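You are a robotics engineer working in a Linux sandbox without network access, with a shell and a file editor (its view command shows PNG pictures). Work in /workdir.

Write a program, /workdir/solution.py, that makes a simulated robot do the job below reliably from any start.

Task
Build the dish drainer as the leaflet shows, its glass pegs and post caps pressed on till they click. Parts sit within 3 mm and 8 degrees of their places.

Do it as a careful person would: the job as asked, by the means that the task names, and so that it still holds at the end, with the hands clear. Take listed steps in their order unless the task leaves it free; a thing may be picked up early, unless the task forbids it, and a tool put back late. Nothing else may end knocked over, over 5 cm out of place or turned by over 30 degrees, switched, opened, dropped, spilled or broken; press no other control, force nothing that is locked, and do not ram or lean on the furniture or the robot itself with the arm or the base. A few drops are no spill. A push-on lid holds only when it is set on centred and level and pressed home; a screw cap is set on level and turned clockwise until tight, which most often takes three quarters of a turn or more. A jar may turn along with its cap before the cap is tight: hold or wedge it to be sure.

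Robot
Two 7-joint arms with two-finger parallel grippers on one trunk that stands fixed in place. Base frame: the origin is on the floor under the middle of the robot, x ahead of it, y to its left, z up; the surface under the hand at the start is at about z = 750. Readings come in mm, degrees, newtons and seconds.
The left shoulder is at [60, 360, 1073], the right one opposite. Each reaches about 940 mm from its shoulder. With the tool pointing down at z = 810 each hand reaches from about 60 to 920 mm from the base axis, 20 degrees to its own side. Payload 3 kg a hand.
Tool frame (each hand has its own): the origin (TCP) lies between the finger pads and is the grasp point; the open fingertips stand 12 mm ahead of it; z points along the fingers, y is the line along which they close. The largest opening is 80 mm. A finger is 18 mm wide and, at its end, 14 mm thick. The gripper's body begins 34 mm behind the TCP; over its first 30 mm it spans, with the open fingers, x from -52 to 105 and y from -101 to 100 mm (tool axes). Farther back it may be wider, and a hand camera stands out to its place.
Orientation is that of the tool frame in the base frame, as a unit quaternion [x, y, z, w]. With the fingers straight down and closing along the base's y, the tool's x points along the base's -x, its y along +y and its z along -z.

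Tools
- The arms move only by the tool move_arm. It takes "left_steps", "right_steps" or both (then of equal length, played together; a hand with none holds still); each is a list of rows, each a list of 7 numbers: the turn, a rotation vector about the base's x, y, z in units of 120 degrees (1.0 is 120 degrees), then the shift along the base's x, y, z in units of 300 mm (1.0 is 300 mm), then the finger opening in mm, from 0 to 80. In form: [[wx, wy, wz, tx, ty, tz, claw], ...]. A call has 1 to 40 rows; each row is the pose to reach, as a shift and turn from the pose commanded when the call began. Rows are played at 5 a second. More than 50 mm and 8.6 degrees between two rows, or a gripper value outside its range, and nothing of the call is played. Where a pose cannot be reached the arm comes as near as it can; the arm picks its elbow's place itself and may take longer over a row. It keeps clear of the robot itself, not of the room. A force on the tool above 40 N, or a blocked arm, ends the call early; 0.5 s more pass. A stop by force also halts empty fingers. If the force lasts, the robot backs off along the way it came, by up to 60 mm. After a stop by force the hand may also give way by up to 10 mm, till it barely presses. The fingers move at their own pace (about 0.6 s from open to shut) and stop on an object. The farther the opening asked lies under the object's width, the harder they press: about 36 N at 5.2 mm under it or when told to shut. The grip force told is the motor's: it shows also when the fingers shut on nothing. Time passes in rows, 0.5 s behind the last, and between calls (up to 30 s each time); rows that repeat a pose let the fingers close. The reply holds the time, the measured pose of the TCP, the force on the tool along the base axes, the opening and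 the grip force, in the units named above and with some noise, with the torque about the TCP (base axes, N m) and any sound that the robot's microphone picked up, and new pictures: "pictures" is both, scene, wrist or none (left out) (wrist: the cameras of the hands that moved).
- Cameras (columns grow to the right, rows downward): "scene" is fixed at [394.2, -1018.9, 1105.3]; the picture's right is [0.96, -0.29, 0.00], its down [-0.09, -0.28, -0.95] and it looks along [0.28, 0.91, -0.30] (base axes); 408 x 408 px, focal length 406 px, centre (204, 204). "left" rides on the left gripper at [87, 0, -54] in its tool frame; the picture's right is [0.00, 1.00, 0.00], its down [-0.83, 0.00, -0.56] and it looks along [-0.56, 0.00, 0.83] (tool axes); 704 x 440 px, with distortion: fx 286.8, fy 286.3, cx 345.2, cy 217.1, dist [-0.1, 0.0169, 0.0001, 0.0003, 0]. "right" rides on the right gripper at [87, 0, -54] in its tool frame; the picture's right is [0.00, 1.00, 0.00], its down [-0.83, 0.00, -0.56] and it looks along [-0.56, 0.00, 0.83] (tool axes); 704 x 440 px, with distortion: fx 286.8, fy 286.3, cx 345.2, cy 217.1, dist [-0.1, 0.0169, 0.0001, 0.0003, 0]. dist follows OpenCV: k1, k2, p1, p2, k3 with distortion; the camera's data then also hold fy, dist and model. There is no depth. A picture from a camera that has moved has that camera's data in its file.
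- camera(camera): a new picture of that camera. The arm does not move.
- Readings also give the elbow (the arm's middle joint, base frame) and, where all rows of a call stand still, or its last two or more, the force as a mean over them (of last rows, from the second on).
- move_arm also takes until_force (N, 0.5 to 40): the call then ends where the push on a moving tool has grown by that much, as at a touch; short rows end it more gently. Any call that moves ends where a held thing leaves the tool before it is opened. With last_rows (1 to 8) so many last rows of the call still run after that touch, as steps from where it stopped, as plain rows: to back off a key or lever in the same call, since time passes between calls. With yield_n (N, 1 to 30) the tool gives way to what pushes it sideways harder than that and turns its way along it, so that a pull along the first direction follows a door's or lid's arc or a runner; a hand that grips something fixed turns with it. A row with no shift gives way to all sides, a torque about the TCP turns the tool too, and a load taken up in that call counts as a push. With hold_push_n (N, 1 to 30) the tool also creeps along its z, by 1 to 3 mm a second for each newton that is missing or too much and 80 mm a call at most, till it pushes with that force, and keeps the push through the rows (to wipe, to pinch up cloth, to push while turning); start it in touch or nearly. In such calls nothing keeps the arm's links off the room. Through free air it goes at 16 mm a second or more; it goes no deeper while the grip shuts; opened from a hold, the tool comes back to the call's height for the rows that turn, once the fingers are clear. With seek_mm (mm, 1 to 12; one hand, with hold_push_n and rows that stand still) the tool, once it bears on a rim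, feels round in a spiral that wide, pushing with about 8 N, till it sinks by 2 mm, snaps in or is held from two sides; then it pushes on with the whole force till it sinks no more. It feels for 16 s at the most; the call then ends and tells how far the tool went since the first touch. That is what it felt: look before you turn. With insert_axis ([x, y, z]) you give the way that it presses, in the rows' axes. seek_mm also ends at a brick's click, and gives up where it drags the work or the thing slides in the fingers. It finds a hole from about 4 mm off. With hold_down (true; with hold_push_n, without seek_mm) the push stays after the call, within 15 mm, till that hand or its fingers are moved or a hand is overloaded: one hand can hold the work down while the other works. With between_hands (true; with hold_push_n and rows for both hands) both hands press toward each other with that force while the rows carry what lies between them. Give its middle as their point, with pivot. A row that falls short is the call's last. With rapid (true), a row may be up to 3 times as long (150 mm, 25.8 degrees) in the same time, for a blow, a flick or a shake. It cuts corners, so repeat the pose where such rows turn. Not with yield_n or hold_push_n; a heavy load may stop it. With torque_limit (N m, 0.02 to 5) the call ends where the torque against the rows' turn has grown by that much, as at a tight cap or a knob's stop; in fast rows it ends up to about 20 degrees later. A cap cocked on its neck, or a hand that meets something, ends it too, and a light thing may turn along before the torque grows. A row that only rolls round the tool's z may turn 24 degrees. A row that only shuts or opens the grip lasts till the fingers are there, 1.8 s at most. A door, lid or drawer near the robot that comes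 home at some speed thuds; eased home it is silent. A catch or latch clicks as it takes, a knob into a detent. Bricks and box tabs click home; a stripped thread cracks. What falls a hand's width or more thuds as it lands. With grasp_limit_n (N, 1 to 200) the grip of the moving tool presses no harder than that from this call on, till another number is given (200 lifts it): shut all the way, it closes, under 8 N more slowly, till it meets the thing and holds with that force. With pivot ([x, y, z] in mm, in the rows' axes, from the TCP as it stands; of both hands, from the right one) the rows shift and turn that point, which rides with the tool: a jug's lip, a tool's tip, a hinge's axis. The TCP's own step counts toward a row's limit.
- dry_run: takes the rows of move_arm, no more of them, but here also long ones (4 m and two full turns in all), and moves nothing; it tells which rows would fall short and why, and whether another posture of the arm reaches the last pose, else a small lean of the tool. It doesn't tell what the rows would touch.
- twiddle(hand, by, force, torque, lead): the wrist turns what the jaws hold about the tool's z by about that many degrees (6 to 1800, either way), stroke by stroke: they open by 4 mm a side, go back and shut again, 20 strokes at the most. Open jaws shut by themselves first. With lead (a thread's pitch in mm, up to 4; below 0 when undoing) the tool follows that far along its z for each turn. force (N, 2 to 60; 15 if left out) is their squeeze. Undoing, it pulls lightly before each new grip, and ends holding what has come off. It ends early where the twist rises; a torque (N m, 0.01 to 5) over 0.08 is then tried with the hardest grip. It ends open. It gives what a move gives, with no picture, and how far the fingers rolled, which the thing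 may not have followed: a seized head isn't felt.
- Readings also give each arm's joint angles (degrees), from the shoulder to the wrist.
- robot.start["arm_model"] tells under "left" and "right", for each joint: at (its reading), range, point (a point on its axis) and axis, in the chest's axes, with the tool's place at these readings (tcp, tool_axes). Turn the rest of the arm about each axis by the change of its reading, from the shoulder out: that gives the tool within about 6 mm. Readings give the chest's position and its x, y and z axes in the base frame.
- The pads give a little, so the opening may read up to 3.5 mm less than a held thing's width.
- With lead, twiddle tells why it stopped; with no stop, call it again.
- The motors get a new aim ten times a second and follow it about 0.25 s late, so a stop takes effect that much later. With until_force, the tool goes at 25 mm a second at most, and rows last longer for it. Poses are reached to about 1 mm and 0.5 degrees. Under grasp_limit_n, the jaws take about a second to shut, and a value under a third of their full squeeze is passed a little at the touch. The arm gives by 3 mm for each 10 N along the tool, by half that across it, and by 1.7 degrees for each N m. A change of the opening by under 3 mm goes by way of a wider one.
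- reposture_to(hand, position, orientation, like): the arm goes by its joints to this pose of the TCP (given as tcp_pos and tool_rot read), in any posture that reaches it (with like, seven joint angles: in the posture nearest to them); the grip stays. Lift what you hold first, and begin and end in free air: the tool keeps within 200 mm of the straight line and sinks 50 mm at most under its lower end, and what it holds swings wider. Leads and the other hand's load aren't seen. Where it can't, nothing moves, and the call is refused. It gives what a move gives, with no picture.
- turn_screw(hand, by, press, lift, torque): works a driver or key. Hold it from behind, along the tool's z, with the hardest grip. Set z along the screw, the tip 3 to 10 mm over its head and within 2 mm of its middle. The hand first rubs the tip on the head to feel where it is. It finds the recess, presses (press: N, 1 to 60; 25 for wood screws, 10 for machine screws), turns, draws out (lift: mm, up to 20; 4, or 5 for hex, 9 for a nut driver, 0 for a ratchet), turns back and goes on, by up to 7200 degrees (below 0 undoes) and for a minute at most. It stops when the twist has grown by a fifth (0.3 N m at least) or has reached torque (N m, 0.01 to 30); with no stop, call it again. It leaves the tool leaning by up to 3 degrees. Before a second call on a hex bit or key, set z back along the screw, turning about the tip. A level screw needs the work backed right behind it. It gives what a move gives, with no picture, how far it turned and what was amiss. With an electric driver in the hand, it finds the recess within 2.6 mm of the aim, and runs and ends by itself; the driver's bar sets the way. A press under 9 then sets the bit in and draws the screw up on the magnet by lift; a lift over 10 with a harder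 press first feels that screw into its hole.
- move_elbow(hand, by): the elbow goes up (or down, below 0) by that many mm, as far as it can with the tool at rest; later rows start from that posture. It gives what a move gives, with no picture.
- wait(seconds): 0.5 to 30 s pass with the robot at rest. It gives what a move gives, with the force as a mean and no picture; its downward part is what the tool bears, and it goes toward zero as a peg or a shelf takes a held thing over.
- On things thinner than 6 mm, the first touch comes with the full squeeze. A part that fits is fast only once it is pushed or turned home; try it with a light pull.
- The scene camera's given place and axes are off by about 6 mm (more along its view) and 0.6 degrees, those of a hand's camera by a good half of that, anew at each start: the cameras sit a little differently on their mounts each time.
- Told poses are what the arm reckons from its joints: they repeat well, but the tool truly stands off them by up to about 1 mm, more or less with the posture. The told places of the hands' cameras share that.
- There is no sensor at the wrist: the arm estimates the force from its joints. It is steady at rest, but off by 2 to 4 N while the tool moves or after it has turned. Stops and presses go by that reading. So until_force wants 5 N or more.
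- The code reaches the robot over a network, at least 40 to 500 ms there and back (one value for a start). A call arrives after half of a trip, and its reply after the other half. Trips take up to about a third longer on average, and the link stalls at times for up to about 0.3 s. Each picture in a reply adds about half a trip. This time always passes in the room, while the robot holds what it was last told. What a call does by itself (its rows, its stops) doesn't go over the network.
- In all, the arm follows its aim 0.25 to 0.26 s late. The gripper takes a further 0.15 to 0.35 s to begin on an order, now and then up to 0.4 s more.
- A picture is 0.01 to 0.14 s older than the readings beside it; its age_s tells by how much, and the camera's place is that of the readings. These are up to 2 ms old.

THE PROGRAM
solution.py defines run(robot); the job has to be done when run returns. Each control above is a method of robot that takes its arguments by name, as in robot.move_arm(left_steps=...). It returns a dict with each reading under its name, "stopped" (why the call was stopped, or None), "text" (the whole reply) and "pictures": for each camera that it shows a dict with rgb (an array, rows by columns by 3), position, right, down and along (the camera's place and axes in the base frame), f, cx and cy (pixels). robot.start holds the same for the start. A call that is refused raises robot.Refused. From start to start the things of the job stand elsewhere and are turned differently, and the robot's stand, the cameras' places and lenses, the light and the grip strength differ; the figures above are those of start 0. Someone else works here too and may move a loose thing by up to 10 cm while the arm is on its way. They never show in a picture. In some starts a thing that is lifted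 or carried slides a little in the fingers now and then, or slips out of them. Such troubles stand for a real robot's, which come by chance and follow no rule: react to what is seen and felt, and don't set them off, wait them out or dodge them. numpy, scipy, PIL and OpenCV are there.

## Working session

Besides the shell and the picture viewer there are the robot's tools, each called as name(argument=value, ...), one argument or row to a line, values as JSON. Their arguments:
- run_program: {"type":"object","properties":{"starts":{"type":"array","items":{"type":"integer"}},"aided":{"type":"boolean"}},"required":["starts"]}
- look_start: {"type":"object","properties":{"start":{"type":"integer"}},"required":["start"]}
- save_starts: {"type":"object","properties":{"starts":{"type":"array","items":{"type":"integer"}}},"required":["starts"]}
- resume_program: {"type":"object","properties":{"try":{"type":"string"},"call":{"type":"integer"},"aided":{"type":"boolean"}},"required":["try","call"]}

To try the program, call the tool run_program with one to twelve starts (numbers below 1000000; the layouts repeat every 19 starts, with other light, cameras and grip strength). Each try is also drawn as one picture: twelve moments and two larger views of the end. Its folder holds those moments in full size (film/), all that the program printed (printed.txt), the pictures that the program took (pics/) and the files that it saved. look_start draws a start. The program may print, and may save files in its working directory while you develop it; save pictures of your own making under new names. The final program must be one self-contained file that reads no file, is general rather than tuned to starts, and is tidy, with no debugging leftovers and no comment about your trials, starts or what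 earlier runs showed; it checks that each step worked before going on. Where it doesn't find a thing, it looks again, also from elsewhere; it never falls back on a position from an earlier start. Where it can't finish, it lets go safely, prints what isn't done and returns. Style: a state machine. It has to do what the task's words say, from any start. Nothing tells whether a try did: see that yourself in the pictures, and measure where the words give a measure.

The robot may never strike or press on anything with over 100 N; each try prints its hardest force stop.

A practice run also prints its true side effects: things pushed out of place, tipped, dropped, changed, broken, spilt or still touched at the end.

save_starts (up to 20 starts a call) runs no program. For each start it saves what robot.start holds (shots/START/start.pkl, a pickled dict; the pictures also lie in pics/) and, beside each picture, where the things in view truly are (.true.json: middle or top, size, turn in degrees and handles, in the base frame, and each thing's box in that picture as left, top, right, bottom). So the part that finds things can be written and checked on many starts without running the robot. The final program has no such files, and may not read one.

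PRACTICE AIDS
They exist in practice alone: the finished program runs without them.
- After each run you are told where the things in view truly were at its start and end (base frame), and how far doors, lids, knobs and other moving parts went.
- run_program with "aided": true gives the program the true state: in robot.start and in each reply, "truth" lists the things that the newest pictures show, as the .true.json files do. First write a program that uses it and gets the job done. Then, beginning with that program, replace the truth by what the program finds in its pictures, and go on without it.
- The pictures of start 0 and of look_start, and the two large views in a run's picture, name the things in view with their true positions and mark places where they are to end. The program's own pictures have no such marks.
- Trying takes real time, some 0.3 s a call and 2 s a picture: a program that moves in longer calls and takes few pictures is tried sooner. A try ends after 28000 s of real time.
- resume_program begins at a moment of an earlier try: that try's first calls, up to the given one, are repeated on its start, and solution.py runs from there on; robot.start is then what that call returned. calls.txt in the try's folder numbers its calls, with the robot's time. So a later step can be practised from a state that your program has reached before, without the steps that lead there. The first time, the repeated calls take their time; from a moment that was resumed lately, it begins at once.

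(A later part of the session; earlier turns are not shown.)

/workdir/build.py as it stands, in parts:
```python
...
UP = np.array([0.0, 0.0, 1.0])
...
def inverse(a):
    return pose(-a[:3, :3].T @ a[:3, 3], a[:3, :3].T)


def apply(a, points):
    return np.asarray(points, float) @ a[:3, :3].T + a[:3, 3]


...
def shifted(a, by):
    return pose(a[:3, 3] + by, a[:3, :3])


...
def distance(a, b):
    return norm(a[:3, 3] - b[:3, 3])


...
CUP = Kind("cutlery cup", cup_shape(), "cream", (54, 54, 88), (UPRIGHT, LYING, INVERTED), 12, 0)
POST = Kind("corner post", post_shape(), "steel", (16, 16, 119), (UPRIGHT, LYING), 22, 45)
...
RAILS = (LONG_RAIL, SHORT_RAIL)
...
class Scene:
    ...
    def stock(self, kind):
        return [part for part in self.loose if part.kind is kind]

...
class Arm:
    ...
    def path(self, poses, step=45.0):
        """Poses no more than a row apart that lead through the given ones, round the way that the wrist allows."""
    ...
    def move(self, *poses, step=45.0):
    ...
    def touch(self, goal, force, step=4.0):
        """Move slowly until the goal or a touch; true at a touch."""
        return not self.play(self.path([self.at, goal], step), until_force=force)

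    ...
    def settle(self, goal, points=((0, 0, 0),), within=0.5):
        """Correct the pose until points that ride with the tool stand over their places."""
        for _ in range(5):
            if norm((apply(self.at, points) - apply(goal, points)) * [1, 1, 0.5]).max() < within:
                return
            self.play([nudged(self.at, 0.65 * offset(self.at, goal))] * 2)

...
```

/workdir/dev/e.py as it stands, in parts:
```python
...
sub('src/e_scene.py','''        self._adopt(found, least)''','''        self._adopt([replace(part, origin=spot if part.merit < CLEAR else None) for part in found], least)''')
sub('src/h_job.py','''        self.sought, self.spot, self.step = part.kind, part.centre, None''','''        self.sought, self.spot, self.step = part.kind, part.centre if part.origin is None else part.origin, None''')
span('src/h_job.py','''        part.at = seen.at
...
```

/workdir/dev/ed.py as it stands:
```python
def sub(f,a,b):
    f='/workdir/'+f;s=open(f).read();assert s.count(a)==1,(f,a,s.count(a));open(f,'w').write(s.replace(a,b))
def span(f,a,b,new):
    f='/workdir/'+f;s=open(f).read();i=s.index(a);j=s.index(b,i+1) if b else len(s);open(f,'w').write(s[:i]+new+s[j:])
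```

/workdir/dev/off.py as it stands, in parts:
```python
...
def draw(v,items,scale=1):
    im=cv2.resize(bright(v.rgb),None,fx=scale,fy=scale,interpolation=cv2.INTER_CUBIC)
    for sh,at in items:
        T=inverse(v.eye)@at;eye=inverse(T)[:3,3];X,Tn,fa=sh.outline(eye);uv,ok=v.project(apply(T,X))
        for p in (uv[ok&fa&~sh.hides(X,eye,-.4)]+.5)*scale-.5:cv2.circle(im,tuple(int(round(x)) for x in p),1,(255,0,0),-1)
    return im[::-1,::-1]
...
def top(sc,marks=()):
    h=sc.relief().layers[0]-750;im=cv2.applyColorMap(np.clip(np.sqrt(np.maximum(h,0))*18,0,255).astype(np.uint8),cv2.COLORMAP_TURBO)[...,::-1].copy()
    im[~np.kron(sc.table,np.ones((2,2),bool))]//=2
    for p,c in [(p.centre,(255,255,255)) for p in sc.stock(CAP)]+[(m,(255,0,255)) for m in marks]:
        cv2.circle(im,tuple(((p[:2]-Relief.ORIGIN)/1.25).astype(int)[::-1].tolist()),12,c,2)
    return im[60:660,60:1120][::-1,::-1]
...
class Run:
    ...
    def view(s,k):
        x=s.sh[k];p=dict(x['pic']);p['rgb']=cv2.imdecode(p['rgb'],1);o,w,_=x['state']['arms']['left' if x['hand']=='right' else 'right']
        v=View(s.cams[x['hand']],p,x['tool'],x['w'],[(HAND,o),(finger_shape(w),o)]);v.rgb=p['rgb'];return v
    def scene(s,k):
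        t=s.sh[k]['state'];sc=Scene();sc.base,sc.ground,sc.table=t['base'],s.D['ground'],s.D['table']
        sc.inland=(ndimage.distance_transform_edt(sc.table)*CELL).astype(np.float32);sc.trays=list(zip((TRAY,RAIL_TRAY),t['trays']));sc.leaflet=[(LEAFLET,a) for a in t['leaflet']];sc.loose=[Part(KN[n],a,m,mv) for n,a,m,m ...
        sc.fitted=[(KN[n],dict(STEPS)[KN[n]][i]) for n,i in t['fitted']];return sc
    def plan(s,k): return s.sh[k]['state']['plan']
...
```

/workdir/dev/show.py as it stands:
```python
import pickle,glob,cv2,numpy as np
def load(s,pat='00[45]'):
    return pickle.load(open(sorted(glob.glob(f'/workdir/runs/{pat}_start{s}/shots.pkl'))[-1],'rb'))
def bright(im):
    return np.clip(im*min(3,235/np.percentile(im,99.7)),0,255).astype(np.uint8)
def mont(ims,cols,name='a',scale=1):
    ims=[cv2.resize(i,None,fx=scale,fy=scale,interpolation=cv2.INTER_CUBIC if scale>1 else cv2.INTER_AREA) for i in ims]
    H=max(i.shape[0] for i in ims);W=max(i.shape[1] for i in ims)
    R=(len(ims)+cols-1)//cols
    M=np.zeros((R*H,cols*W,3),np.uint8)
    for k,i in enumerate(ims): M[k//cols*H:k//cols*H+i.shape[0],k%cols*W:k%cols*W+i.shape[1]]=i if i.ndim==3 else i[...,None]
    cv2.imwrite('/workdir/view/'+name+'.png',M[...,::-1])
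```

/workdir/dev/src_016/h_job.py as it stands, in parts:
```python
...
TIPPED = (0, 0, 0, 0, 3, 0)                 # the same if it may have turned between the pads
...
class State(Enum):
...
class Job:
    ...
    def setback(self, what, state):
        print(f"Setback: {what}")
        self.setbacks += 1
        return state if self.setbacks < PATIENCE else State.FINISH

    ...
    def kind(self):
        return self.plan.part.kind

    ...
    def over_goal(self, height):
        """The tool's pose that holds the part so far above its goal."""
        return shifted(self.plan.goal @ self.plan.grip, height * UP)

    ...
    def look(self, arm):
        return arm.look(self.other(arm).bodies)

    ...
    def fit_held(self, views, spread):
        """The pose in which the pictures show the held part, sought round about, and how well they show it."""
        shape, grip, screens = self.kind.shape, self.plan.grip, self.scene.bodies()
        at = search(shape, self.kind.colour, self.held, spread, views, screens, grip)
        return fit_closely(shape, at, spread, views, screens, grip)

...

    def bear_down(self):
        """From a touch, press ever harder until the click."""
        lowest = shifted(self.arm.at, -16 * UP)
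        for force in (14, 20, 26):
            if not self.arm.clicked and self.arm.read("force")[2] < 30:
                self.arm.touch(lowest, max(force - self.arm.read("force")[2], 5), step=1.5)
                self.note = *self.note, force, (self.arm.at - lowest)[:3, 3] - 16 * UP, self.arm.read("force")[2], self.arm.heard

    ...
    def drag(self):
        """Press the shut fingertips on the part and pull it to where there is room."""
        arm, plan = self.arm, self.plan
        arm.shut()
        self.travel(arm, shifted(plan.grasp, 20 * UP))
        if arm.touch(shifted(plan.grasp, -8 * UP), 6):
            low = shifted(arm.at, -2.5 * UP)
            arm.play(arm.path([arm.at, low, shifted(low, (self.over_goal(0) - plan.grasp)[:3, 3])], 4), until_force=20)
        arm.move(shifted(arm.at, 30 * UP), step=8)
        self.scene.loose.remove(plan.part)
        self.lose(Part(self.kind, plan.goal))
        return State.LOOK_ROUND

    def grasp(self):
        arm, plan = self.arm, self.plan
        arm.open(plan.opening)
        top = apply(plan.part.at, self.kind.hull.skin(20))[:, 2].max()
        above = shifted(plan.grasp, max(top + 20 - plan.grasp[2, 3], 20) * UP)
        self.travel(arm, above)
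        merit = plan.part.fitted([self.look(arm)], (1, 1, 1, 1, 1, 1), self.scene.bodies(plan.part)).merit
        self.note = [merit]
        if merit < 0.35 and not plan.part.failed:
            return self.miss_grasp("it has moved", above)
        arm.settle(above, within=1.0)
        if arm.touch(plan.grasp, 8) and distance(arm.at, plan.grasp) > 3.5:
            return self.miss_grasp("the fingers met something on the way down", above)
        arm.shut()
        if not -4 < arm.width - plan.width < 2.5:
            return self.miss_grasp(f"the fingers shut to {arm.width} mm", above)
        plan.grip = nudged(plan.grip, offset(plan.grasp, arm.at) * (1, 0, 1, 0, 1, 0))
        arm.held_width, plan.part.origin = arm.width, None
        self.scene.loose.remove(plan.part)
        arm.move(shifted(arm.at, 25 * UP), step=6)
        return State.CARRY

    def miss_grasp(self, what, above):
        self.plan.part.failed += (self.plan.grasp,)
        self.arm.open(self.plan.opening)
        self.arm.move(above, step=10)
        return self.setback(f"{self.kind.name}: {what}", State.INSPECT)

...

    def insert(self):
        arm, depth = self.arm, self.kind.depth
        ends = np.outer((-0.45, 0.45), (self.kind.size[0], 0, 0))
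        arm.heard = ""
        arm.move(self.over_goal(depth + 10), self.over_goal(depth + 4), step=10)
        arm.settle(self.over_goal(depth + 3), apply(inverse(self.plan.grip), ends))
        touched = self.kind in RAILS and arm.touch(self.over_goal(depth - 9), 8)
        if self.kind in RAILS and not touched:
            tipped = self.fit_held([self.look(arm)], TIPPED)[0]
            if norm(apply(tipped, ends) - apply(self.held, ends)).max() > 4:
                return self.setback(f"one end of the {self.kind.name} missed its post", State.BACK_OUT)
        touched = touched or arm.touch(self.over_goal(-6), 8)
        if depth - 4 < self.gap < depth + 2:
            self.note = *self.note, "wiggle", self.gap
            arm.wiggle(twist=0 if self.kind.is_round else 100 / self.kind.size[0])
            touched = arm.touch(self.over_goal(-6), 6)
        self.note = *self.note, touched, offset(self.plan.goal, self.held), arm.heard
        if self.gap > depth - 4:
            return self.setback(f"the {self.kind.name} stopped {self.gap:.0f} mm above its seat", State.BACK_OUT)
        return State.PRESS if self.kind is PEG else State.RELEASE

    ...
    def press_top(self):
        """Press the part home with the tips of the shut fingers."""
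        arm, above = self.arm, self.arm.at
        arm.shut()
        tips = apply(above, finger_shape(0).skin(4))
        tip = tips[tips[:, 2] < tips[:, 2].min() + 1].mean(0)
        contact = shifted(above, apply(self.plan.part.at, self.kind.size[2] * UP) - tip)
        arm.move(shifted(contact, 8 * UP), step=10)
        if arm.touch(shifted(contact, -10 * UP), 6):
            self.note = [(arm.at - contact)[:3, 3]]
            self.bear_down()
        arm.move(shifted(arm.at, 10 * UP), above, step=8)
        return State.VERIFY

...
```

```bash
cd /workdir; python - <<'E'
import sys;sys.path.insert(0,'dev')
from ed import *
sub('src/h_job.py','''        if arm.touch(plan.grasp, 8) and distance(arm.at, plan.grasp) > 3.5:
            return self.miss_grasp("the fingers met something on the way down", above)
''','''        if arm.touch(shifted(plan.grasp, 3.5 * UP), 8):
            return self.miss_grasp("the fingers met something on the way down", above)
        arm.touch(plan.grasp, 6, step=1)
''')
sub('src/h_job.py','if arm.touch(shifted(plan.grasp, -8 * UP), 6):','if arm.touch(shifted(plan.grasp, -8 * UP), 6, step=2):')
sub('src/h_job.py','if arm.touch(shifted(contact, -10 * UP), 6):','if arm.touch(shifted(contact, -10 * UP), 6, step=2):')
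span('src/h_job.py','    def insert(self):','        touched = touched or','''    def insert(self):
        arm, depth = self.arm, self.kind.depth
        ends = np.outer((-0.45, 0.45), (self.kind.size[0], 0, 0))
        arm.heard, touched = "", False
        arm.move(self.over_goal(depth + 10), self.over_goal(depth + 4), step=10)
        arm.settle(self.over_goal(depth + 3), apply(inverse(self.plan.grip), ends))
        if self.kind in RAILS:
            before = self.tipping(ends)
            touched = arm.touch(self.over_goal(depth - 10), 8)
            if not touched and max(self.tipping(ends) - before) > 4:
                return self.setback(f"one end of the {self.kind.name} missed its post", State.BACK_OUT)
''')
sub('src/h_job.py','''    def bear_down(self):''','''    def tipping(self, points):
        """How far points of the held part seem to have risen, as it turned between the pads."""
        return (apply(self.fit_held([self.look(self.arm)], TIPPED)[0], points) - apply(self.held, points))[:, 2]

    def bear_down(self):''')
E
sed -n '1p' runs/016_start119/log.txt | cut -c1-400; awk '/no cutlery cup/{f=1} /== long rail/{f=0} f' runs/016_start119/log.txt | grep -v "^grasp\|^insert\|^verify" | sed 's/missing ([0 ]*)//; s/base .*//' | cut -c1-150
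```

```text
survey #0-15 t101 69s  (rail (544 -159 772) 0 0.89) (rail (405 23 761) 2 0.81) (rail (487 -219 772) 0 0.93) (rail (439 -350 756) 0 0.91) ( cup (409 676 805) 90 0.45) ( cap (619 -204 766) 0 0.86) ( cap (724 -288 759) 0 0.85) ( cap (800 -241 758) 0 0.81) ( cap (744 -92 758) 0 0.80) missing (0 0 0 0 0 0 0)
SAID Setback: no cutlery cup is at hand
search #52-59 t442 8s  ( cup (333 422 778) 82 0.76)  
choose  t442 4s  == cutlery cup left 3.21 [333.5 422.5 777.7] -> [687.5 420.0 758.0] tilt 82 DOWN0 lean 22 60
SAID Setback: a cutlery cup is not where it was seen
inspect #60-61 t463 2s (0.43 [-10.7 -27.2 -3.7 8.8 0.4 -38.3])
look_round #62-65 t480 11s  missing (0 0 1 0 0 0 0) 
search #66-73 t527 8s  ( cup (343 428 802) 147 0.74)  
choose  t527 4s  == cutlery cup left 9.32 [343.1 428.1 801.7] -> [658.0 420.6 795.0] tilt 147 DOWN89 lean 43 18
SAID Setback: a cutlery cup is not where it was seen
inspect #74-75 t550 2s (0.44 [18.5 -23.0 31.4 6.0 -34.7 -68.6])
look_round #76-79 t570 10s  ( cup (519 599 795) 0 0.70)  
choose  t570 2s  == cutlery cup left 3.58 [518.7 599.0 794.8] -> [607.1 8.0 759.3] tilt 0 seat lean 15 15
inspect #80-81 t588 1s (0.75 [0.5 0.3 -0.7 -0.0 0.0 8.0])
align #83-83 t608 0s (0.95 0.95 [-0.2 -0.0 0.2]) 
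choose  t620 2s  == corner post left 0.22 [443.7 436.5 817.5] -> [504.9 229.3 760.4] tilt 0 seat lean 0 0
inspect #85-86 t634 1s (0.77 [0.4 0.2 -0.4 0.0 0.0 -29.7])
SAID Setback: the corner post slipped out of the fingers
   ! left 651.60 None stopped in row 1 (left hand): the held thing left the tool; the commanded pose is now the measured one (503.30 229.20 907.30) 0.
look_round #88-91 t666 10s  missing (0 0 0 1 0 0 0) 
search #92-99 t714 16s  (post (355 218 782) 161 0.60)  
choose  t714 5s  == corner post left 11.06 [355.1 218.0 781.6] -> [657.8 278.5 776.0] tilt 161 DOWN89 lean 61 16
SAID Setback: a corner post is not where it was seen
inspect #100-101 t746 5s (0.36 [14.5 36.0 -6.7 23.5 5.7 -39.8])
look_round #102-105 t769 11s  missing (0 0 0 1 0 0 0) 
search #106-113 t819 16s  (post (362 101 798) 158 0.56)  
choose  t819 6s  == corner post left 10.34 [361.8 101.4 798.1] -> [657.8 278.5 776.0] tilt 158 DOWN89 lean 56 16
SAID Setback: a corner post is not where it was seen
inspect #114-115 t851 5s (0.39 [-27.0 6.7 119.8 142.9 103.4 -34.4])
look_round #116-119 t873 10s  (post (466 273 773) 75 0.62)  
choose  t873 6s  == corner post left 3.73 [465.7 272.5 773.3] -> [447.5 105.0 750.0] tilt 75 DOWN0 lean 15 60
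inspect #120-121 t895 5s (0.60 [0.6 -0.5 -0.7 -0.5 -0.7 -0.1])
   ! left 914.10 None stopped in row 8 (left hand): the held thing left the tool; the commanded pose is now the measured one (430.30 266.50 888.40) 0.
SAID Setback: the corner post slipped out of the fingers
look_round #123-126 t929 10s  (post (417 302 768) 109 0.70)  
choose  t929 5s  == corner post left 9.33 [416.8 302.4 767.8] -> [657.8 278.5 776.0] tilt 109 DOWN89 lean 4 18
inspect #127-128 t949 5s (0.74 [-0.0 -0.3 -0.1 -2.3 -2.1 -140.4])
set_down #130-130 t974 0s (0.90 0.76 [-0.7 3.1 -0.3] -4.86)
choose  t978 1s  == corner post left 7.64 [687.5 330.0 765.8] -> [656.5 228.7 759.7] tilt 90 seat lean 45 45
SAID Setback: a corner post lies otherwise than it seemed
inspect #131-132 t991 5s (0.69 [-4.4 -2.7 -4.1 -0.0 -0.0 0.0])
choose  t991 3s  == corner post left 0 [685.4 326.4 760.6] -> [716.9 326.4 760.6] tilt 90 DRAG lean 0 0
SAID Setback: a corner post lies otherwise than it seemed
inspect #133-134 t1005 4s (0.75 [6.2 2.0 5.5 -0.6 -0.4 151.7])
choose  t1005 1s  == corner post left 7.49 [687.0 331.8 766.4] -> [656.5 228.7 759.7] tilt 91 seat lean 46 45
inspect #135-136 t1017 5s (0.70 [-0.3 0.0 -0.2 -0.0 -0.0 0.0])
align #138-139 t1054 2s (0.85 0.86 [-2.0 2.5 2.1] 0.68 0.66 [10.2 11.2 -0.1]) 
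choose  t1069 1s  == corner post left 0.02 [599.3 436.9 817.5] -> [655.9 -37.3 759.7] tilt 0 seat lean 0 0
inspect #141-142 t1078 1s (0.67 [0.9 -0.2 0.0 0.0 0.0 -6.4])
align #144-144 t1098 0s (0.78 0.85 [-0.0 6.1 -1.3]) 
choose  t1110 0s  == corner post left 0.00 [495.7 436.3 817.5] -> [504.0 228.0 759.8] tilt 0 seat lean 0 0
inspect #146-147 t1118 1s (0.66 [0.5 0.2 0.2 0.0 0.0 -0.0])
align #149-149 t1135 0s (0.86 0.84 [0.2 2.6 -0.7]) 
choose  t1146 0s  == corner post left 0.00 [547.4 436.4 817.6] -> [504.2 -35.4 759.9] tilt 0 seat lean 0 0
inspect #151-152 t1151 1s (0.72 [0.8 0.4 -0.1 0.0 0.0 0.0])
align #154-154 t1173 0s (0.83 0.75 [0.2 6.4 -0.2]) 
```

```bash
cd /workdir; cat src/e_scene.py
```

```text
class Relief:
    """The height of whatever stands on each spot, on a grid twice as fine as the maps."""
    STEP = CELL / 2
    ORIGIN = np.array([MAP_X[0, 0], MAP_Y[0, 0]])

    def __init__(self, ground, bodies):
        self.layers = [np.kron(ground, np.ones((2, 2))).astype(np.float32)]
        for shape, at in bodies:
            for solid in shape.solids:
                self._raise(solid, at)

    def _cells(self, points):
        return [((points[..., k] - self.ORIGIN[k]) / self.STEP + 0.5).astype(int).clip(0, size - 1)
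                for k, size in enumerate(self.layers[0].shape)]

    def _raise(self, solid, at):
        corners = apply(at, solid.centre) + np.outer((-1, 1), np.abs(at[:3, :3]) @ solid.half)
        window = tuple(slice(low, high + 1) for low, high in self._cells(corners))
        spots = np.dstack([*(np.mgrid[window] * self.STEP + self.ORIGIN[:, None, None]), 0 * self.layers[0][window]])
        enter, leave = solid.crossing(apply(inverse(at), spots), at[2, :3], 0)
        self.layers[0][window] = np.maximum(self.layers[0][window], leave * (leave > enter))

    def height(self, points, margins):
        """For each margin, the greatest height within about so many mm of each point."""
        while len(self.layers) <= round(max(margins) / self.STEP):
            form = cv2.MORPH_RECT if len(self.layers) % 2 == 0 else cv2.MORPH_CROSS
            self.layers.append(cv2.dilate(self.layers[-1], cv2.getStructuringElement(form, (3, 3))))
        rows, columns = self._cells(np.asarray(points))
        cells = rows * self.layers[0].shape[1] + columns
        return np.array([self.layers[round(margin / self.STEP)].take(cells) for margin in margins])

    def depth(self, points, margins):
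        """For each margin, how far each set of points has to rise to be clear."""
        return (self.height(points, margins) - points[..., 2]).max(-1)


# ---------------------------------------------------------------- what stands where

# The merits from which a part is worth a closer look, is taken to be there, and leaves no doubt about its pose.
LIKELY, SURE, CLEAR = 0.42, 0.52, 0.65


@dataclass(eq=False)
class Part:
    kind: Kind
    at: np.ndarray
    merit: float = 0.0
    moves: int = 0              # how often it has been set down elsewhere
    failed: tuple = ()          # poses of the tool that did not get it
    origin: np.ndarray = None   # where it was lost, while it is doubtful that this is it

    @property
    def centre(self):
        return (self.at @ self.kind.middle)[:3, 3]

    @property
    def tilt(self):
        return angle(self.at[:3, 2], UP)

    @property
    def pivot(self):
        """The frame at its middle that is level, with x along its length."""
        length = self.at[:3, 2] if self.kind.is_round else self.at[:3, 0]
        return inverse(self.at) @ flat(*self.centre, np.degrees(np.arctan2(length[1], length[0])))

    def overlaps(self, other):
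        points = apply(inverse(other.at) @ self.at, self.kind.hull.skin(6))
        return other.kind.hull.holds(points, 2).mean() > 0.2

    def pierces(self, other):
        if norm(self.centre - other.centre) > self.kind.shape.bounds[1] + other.kind.shape.bounds[1]:
            return False
        return other.kind.shape.holds(apply(inverse(other.at) @ self.at, self.kind.shape.skin(3)), -4).any()

    def share_on(self, mask_of, views):
        """The share of its outline that falls on a mask, over the views."""
        shares = [np.zeros(1)]
        for view in best_views(views, self.centre):
            at = inverse(view.eye) @ self.at
            pixels, seen = view.project(apply(at, self.kind.shape.outline(inverse(at)[:3, 3])[0]))
            shares.append(sample(mask_of(view), pixels)[seen & view.clear(pixels)])
        return np.concatenate(shares).mean()

    def searched(self, views, spread, screens):
        """The part at the best rated pose round about."""
        shape, colour, views = self.kind.shape, self.kind.colour, best_views(views, self.centre)
        at = search(shape, colour, self.at, spread, views, screens, self.pivot)
        return Part(self.kind, at, rate(shape, colour, [at], views, 2, screens)[0])

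    def fitted(self, views, spread, screens):
        """The part with its edges drawn onto those of the pictures."""
        shape, colour, views = self.kind.shape, self.kind.colour, best_views(views, self.centre)
        at, quality = fit_closely(shape, self.at, spread, views, screens, self.pivot)
        return Part(self.kind, at, (quality + rate(shape, colour, [at], views, 2, screens)[0]) / 2)

    def slid(self, views, screens):
        """A thin round part at the best rated place along its own axis, either way round."""
        if self.kind not in (POST, PEG) or self.tilt < 20:
            return self
        steps = [(0, 0, along, flip, 0, 0) for along in sorted(range(-46, 47, 2), key=abs) for flip in (0, 180)]
        poses = self.at @ self.kind.middle @ nudges(np.array(steps)) @ inverse(self.kind.middle)
        merits = rate(self.kind.shape, self.kind.colour, poses, best_views(views, self.centre), 3, screens)
        return Part(self.kind, poses[merits.argmax()])

    def refined(self, views, spread, screens):
        """The part as the pictures show it, from a rough pose."""
        rough = self.searched(views, spread, screens)
        slid = rough.slid(views, screens)
        return (rough if slid is rough else slid.searched(views, spread, screens)).fitted(views, spread, screens)

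    def levelled(self, relief):
        """The part in the nearest square posture, resting on what is under it."""
        up, middle = self.at[2, :3], self.kind.middle
        square = up * (np.abs(up) == np.abs(up).max())
        if self.kind.is_round:
            square = up * ((0, 0, 1) if abs(up[2]) > 0.7 else (1, 1, 0))
        at = self.at @ middle @ pose(rotation=swing(square, up)) @ inverse(middle)
        return Part(self.kind, shifted(at, relief.depth(apply(at, self.kind.shape.skin(5)), [0])[0] * UP))

    def settled(self, views, screens):
        """The part resting squarely, unless the pictures clearly show it propped on something."""
        square = self.fitted(views, self.kind.slack(False), screens)
        if square.merit > 0.9:
            return square
        spread = self.kind.slack(True)
        propped = square.searched(views, spread, screens).fitted(views, spread, screens)
        propped.merit -= 0.04
        return likeliest([square, propped])


def likeliest(parts):
    return max(parts, key=lambda part: part.merit)


def best_of(rivals, views, screens):
    """The best settled one of several rough poses of a part."""
    rivals = sorted(rivals, key=lambda part: -part.merit)[:3]
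    return likeliest(part.settled(views, screens) for part in rivals)


class Scene:
    """The table, the things that stay where they are, the drainer so far, and the loose parts."""

    def __init__(self):
        self.base = None
        self.ground = self.table = None
        self.inland = None          # how far each spot lies from the table's edges
        self.trays, self.leaflet = [], []
        self.loose = []
        self.ruled_out = []         # what looked like a part from afar, and is none
        self.fitted = []            # (kind, seat)

    def parts(self, without=None):
        """The loose and the fitted parts, as (kind, pose)."""
        return ([(part.kind, part.at) for part in self.loose if part is not without]
                + [(kind, self.base @ seat) for kind, seat in self.fitted])

    def bodies(self, without=None, hulls=False):
        """All that stands on the table, as (shape, pose)."""
        parts = [(kind.hull if hulls else kind.shape, at) for kind, at in self.parts(without)]
        return [(BASE, self.base), *self.trays, *self.leaflet, *parts]

    def relief(self, without=None, more=()):
        return Relief(self.ground, [*self.bodies(without, hulls=True), *more])

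    def when_due(self, kind):
        """The scene as it will be once the steps before this kind's are done."""
        later, earlier = copy.copy(self), KINDS[:KINDS.index(kind)]
        later.loose = [part for part in self.loose if part.kind not in earlier]
        later.fitted = self.fitted + [(other, seat) for other in earlier for seat in self.open_seats(other)]
        return later

    @property
    def due(self):
        """The kind of part whose turn it is."""
        return next((kind for kind in KINDS if self.open_seats(kind)), None)

    def open_seats(self, kind):
        return [seat for seat in dict(STEPS)[kind] if not any(seat is taken for _, taken in self.fitted)]

    def stock(self, kind):
        return [part for part in self.loose if part.kind is kind]

    def missing(self, kind):
        return len(self.open_seats(kind)) - len(self.stock(kind))

    def is_certain(self):
        """Whether all parts are found, each either clearly seen or standing as it came packed."""
        clear = [part.merit > CLEAR or part.kind in PACKED and part.tilt < 3 for part in self.loose]
        return all(clear) and not any(map(self.missing, KINDS))

    def find_base(self, views):
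        """Look for the base all over the table."""
        tries = []
        for x, y, yaw in patches(colour_map(views, "green", TABLE + FLOOR), 300, 190, 1, range(0, 180, 3)):
            tries += [search(BASE, None, flat(x, y, TABLE, yaw + k), (4, 4, 0, 0, 0, 1.5), views) for k in (0, 180)]
        if not tries:
            return False
        best = tries[rate(BASE, None, tries, views, 2).argmax()]
        at, quality = fit(BASE, best, (5, 5, 0, 0, 0, 2), views)
        if quality > 0.35:
            self.base = at
        return quality > 0.35

    def track_base(self, views, more=()):
        """Follow the drainer, which slides easily, and tie the other hand's views to the first one by it."""
        if not views:
            return False
        frame = Shape()
        frame.join(BASE, np.eye(4))
        for kind, seat in self.fitted:
            if kind in FRAME:
                frame.join(kind.shape, seat)
        screens = [body for body in self.bodies()[1:] if body[0] not in [kind.shape for kind in FRAME]] + list(more)
        for reach, least in ((0, 0.5), (5, 0.5), (12, 0.5), (0, 0.4)):
            at = search(frame, None, self.base, (reach, reach, 0, 0, 0, reach / 3), views, screens) if reach else self.base
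            body = Estimate(flat(*at[:2, 3], TABLE, heading(at)), (3, 3, 0.7, 0.1, 0.1, 1))
            errors = [FIXED] + [VIEW_ERROR if view.camera is views[0].camera else ARM_ERROR for view in views[1:]]
            sightings = [Sighting(view, frame, body, screens, Estimate(view.tool, error))
                         for view, error in zip(views, errors)]
            adjust(sightings)
            self.quality = [agreement([s]) for s in sightings]
            if agreement(sightings) > least:
                self.base = body.at
                for sighting in sightings:
                    sighting.view.tool = sighting.tool.at
                return True
        return False

    def seat_pose(self, kind, seat, views, more=()):
        """Where a part belongs now; the tips of the posts that it goes on are looked up, as posts have some play."""
        at = self.base @ seat
        posts = [self.base @ place for other, place in self.fitted if other is POST
                 and kind.hull.holds(apply(inverse(seat), [[*place[:2, 3], seat[2, 3] + 1]]), 0)[0]]
        if not posts:
            return at
        screens = [body for body in self.bodies() if body[0] is not POST.shape] + list(more)
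        seen = [fit(POST.shape, post, (0.3, 0.3, 0.3, 0.6, 0.6, 0), views, screens)[0] for post in posts]
        due, found = (apply_each(inverse(at) @ np.array(poses), POST.size[2] * UP[None])[:, 0] for poses in (posts, seen))
        yaw = np.degrees(np.cross(due, found)[:, 2].sum() / (np.sum(due[:, :2] ** 2) + 1))
        return at @ flat(*(found - due).mean(0)[:2], 0, yaw)

    def chart_room(self, views):
        """Find the table's edges, the wall with its window sill, the trays, the leaflet and the cloths."""
        wood = colour_map(views, "wood", TABLE)
        bare = ndimage.binary_opening(wood > 0.6, iterations=3)
        rows, columns = MAP_X[bare.sum(1) > 40, 0], MAP_Y[0, bare.sum(0) > 40]
        front, right, wall = rows.min(), columns.min(), columns.max()
        self.table = (MAP_X > front) & (MAP_Y > right) & (MAP_Y < wall)
        self.inland = (ndimage.distance_transform_edt(self.table) * CELL).astype(np.float32)
        self.ground = np.full(MAP_X.shape, TABLE)
        self.ground[(MAP_Y > wall - 55) & (MAP_X < front + 130)] = TABLE + 250
        self.ground[MAP_Y > wall] = TABLE + 2000

        self.trays = []
        spots = patches(colour_map(views, "grey", TABLE + PLATE) * self.table, 312, 208, 2, range(-30, 31, 3))
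        for shape, (x, y, yaw) in zip((TRAY, RAIL_TRAY), sorted(spots, key=lambda spot: -spot[1])):
            self.trays.append((shape, search(shape, "grey", flat(x, y, TABLE, yaw), (8, 8, 0, 0, 0, 2), views)))
        self.refit_trays(views)

        covered = np.nan_to_num(1 - wood, nan=1) * (MAP_X > front + 380)
        tries = [flat(x, y, TABLE, yaw) for x in np.arange(380, 560, 5) + front
                 for y in np.arange(right + 210, wall - 210, 10) for yaw in range(-20, 21, 2)]
        sheet, around = np.mgrid[4:40:8, -200:201:20, :1], np.mgrid[-36:0:8, -200:201:20, :1]
        beside = np.mgrid[-10:30:2, -222:223:444, :1]
        merit = 0
        for points, weight in ((sheet, 2), (around, -1), (beside, -0.5)):
            cells = (apply_each(np.array(tries), points.reshape(3, -1).T)[..., :2] - Relief.ORIGIN) / CELL
            merit = merit + weight * sample(covered, cells[..., ::-1]).mean(1)
        at = search(LEAFLET, None, tries[merit.argmax()] @ LEAFLET_LEAN, (3, 8, 0, 0, 0, 1), views,
                    pivot=inverse(LEAFLET_LEAN))
        self.leaflet = [(LEAFLET, at)]

        for colour in ("blue", "yellow"):
            cloth = ndimage.binary_closing(colour_map(views, colour, TABLE + 12) * self.table > 0.5, iterations=4)
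            inside = ndimage.distance_transform_edt(ndimage.binary_opening(cloth, iterations=3)) * CELL
            self.ground = np.maximum(self.ground, TABLE + np.minimum(4 * inside, 25))

    def refit_trays(self, views):
        screens = [(part.kind.hull, part.at) for part in self.loose]
        self.trays = [(shape, fit(shape, at, (5, 5, 0, 0, 0, 2), views, screens)[0]) for shape, at in self.trays]

    def lookalikes(self, kind):
        """The leaflet and the known parts that could pass for this kind by their colour."""
        colours = (kind.colour, "cream") if kind is POST else (kind.colour,)
        return self.leaflet + [(other.shape, at) for other, at in self.parts() if other.colour in colours]

    def guesses(self, kind, views, count):
        """Rough poses of a kind of part, from where its colour shows."""
        relief = Relief(self.ground, [(BASE, self.base), *self.trays])
        open_ground = ndimage.binary_dilation(self.table, iterations=1 if kind.is_round else 30)
        open_ground &= (self.ground < TABLE + 500) & ~footprint(*self.leaflet[0], 0)
        screens = self.lookalikes(kind)
        if kind.colour == "green":
            open_ground &= ~footprint(BASE, self.base, 3)
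        for posture in kind.postures:
            length, width, height = kind.extent(posture)
            chart = open_ground * np.minimum(*(colour_map(views, kind.trace, TABLE + 5 + share * height, screens)
                                               for share in (0.25, 0.8)))
            yaws = [0] if abs(length - width) < 1 else range(0, 180, 45 if length < 30 > width else 3)
            for x, y, yaw in patches(chart, length, width, count, yaws):
                level = min(relief.height((x, y), [0])[0], TABLE + 25)
                ends_differ = posture is LYING and length < 150
                for more in range(0, 360, 90 if kind in (CAP, HOOP) else 180) if ends_differ else [0]:
                    yield kind.resting(posture, x, y, level, yaw + more)

    def find(self, kind, views, spot=None, least=LIKELY, reach=np.inf):
        """Add the parts of a kind that the pictures show and that are not known yet; near a spot, in any pose."""
        screens, found = self.bodies(), []
        packed = [Part(kind, at @ place) for shape, at in self.trays if shape is TRAY for place in PACKED.get(kind, ())]
        self._adopt([part.fitted(views, (2, 2, 0.3, 0, 0, 1), screens) for part in packed], SURE)
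        if not self.missing(kind):
            return
        rough = [Part(kind, at).searched(views, kind.slack(False), screens)
                 for at in self.guesses(kind, views, self.missing(kind) + 5)
                 if spot is None or norm(at[:2, 3] - spot[:2]) < reach]
        rough.sort(key=lambda part: -part.merit)
        while rough and len(found) < self.missing(kind) + 2:
            rivals = [part for part in rough if norm(part.centre - rough[0].centre) < 15]
            found.append(best_of(rivals, views, screens))
            rough = [part for part in rough if part not in rivals]
        found = self.weighed(found, views)
        doubtful = [part.centre for part in found[:self.missing(kind)] if part.merit < CLEAR]
        if spot is not None:
            doubtful = [spot] + [centre for centre in doubtful if norm((centre - spot)[:2]) > 130]
        for centre in doubtful:
            found += self.tumbled(kind, views, centre)
        self._adopt([replace(part, origin=spot if part.merit < CLEAR else None) for part in found], least)

    def tumbled(self, kind, views, spot):
        """Parts that may have come to rest near a spot."""
        views = views if len(views) < 6 else best_views(views, spot, 6)
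        known = self.lookalikes(kind) + [(BASE, self.base)] * (kind.colour == "green")
        cloud = Cloud(views, kind.trace, spot, known, Relief(self.ground, [(BASE, self.base), *self.leaflet]))
        poses = cloud.poses(kind.shape, 10) + [self.base @ seat for seat in self.open_seats(kind)]
        screens, relief = self.bodies(), self.relief()
        found = self.weighed([Part(kind, at).refined(views, kind.slack(True), screens) for at in poses], views)
        again = [part.refined(views, kind.slack(True), screens) for part in found[:4]]
        again += [part.levelled(relief).refined(views, kind.slack(False), screens) for part in found[:3]]
        if kind is POST:
            again += [part.fitted(views, kind.slack(False), screens) for part in self.standing(kind, views, spot)]
        return found + self.weighed(again, views)

    def standing(self, kind, views, spot):
        """Upright parts near a spot, by their edges alone: upright steel takes the colour of what it stands on."""
        places = np.mgrid[-100:101:2.5, -100:101:2.5].reshape(2, -1).T
        places, found = spot[:2] + places[np.argsort(norm(places))], []
        levels = self.relief().height(places, [4])[0]
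        poses = nudges(np.c_[places, levels, np.zeros((len(places), 3))][levels < TABLE + 25])
        merits = np.concatenate([rate(kind.shape.sketch, None, some, views, 3) for some in np.array_split(poses, 10)])
        while len(poses) and len(found) < 40:
            found.append(Part(kind, poses[merits.argmax()], merits.max()))
            apart = norm((poses - found[-1].at)[:, :2, 3]) > 15
            poses, merits = poses[apart], merits[apart]
        return self.weighed(found, views)[:3]

    def weighed(self, parts, views):
        """The parts, the likeliest first, with less merit where they float, sink in or run through another part."""
        floor, relief = Relief(0 * self.ground + TABLE, [(BASE, self.base)]), self.relief()
        others = [Part(*entry) for entry in self.parts()]
        clutter = cache(lambda view: cv2.dilate(view.covered(self.bodies(), widest=80), np.ones((5, 5))))
        for part in parts:
            afloat = -relief.depth(apply(part.at, part.kind.hull.skin(5)), [2.5])[0]
            sunk = floor.height(part.centre, [0])[0] - part.centre[2] + min(part.kind.size) / 2
            crossed = any(part.pierces(other) or other.pierces(part) for other in others)
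            part.merit -= 0.02 * max(afloat - 4, 0) + 0.04 * max(sunk - 3, 0) + 0.15 * crossed
            if part.kind is POST:
                part.merit -= 0.5 * max(part.share_on(clutter, views) - 0.3, 0)
        return sorted(parts, key=lambda part: -part.merit)

    def reviewed(self, part, views):
        """A known part as close pictures show it, whichever way up it turns out to be."""
        kind, rest = part.kind, copy.copy(self)
        rest.loose = [other for other in self.loose if other is not part]
        screens, spread = rest.bodies(), kind.slack(part.tilt % 90 > 1)
        rivals = [part.fitted(views, spread, screens), part.searched(views, spread, screens).settled(views, screens)]
        if kind in (CAP, CUP) and likeliest(rivals).merit < 0.85:
            level = part.centre[2] - kind.extent(part.at)[2] / 2
            rough = [Part(kind, kind.resting(posture, *part.centre[:2], level, yaw)) for posture in kind.postures
                     for yaw in (range(0, 360, 45) if posture is LYING else [0])]
            rivals.append(best_of([one.searched(views, kind.slack(False), screens) for one in rough], views, screens))
        if kind in (POST, PEG) and part.tilt > 20:
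            rivals = rest.weighed([*rivals, part.refined(views, spread, screens)], views)
            if rivals[0].merit < 0.8 and len(views) > 1:
                rivals += [one for one in rest.tumbled(kind, views, part.centre) if norm(one.centre - part.centre) < 60]
        return likeliest(rivals)

    def _adopt(self, parts, least):
        """Take on the likeliest of the parts, unless another one is in their place."""
        self.tried = parts
        for part in sorted(parts, key=lambda part: -part.merit):
            known = [Part(*entry) for entry in self.parts()] + self.ruled_out * bool(part.merit < CLEAR)
            if part.merit > least and self.missing(part.kind) and not any(part.overlaps(other) for other in known):
                self.loose.append(part)

    def off_base(self, part):
        """How far a part's middle lies outside the base."""
        return max(np.abs(apply(inverse(self.base), part.centre)[:2]) - (150, 95))

    def seat_of(self, part):
        """The open seat that a part sits in, if any."""
        for seat in self.open_seats(part.kind):
            due = nearest_alike(part.kind, self.base @ seat, part.at)
            miss = offset(due @ part.kind.middle, part.at @ part.kind.middle)
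            if norm(miss[:3]) < 2.5 and norm(miss[3:]) < 4:
                return seat
        return None

    def mark_fitted(self, part, seat):
        self.loose.remove(part)
        self.fitted.append((part.kind, seat))

    def mark_loose(self, kind, seat):
        self.fitted = [entry for entry in self.fitted if entry[1] is not seat]
        self.loose.append(Part(kind, self.base @ seat))
        return self.loose[-1]
```

```bash
cd /workdir/dev; cat > t1.py <<'E'
from off import *
R=Run('016_start119');ims=[]
sc=R.scene(80);cup=sc.stock(CUP)[0];f=R.scene(60).stock(CUP)[0];g=R.plan(100)['at']
for k in (52,55,11):
    v=R.view(k);ims.append(cv2.resize(np.ascontiguousarray(draw(v,[(CUP.shape,cup.at),(CUP.shape,f.at),(POST.shape,g)])),None,fx=.8,fy=.8))
ims.append(cv2.resize(top(sc),None,fx=.85,fy=.85))
mont(ims,2)
E
sed -n '52,57p' off.py; python t1.py
```

```text
def top(sc,marks=()):
    h=sc.relief().layers[0]-750;im=cv2.applyColorMap(np.clip(np.sqrt(np.maximum(h,0))*18,0,255).astype(np.uint8),cv2.COLORMAP_TURBO)[...,::-1].copy()
    im[~np.kron(sc.table,np.ones((2,2),bool))]//=2
    for p,c in [(p.centre,(255,255,255)) for p in sc.stock(CAP)]+[(m,(255,0,255)) for m in marks]:
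        cv2.circle(im,tuple(((p[:2]-Relief.ORIGIN)/1.25).astype(int)[::-1].tolist()),12,c,2)
    return im[60:660,60:1120][::-1,::-1]
```

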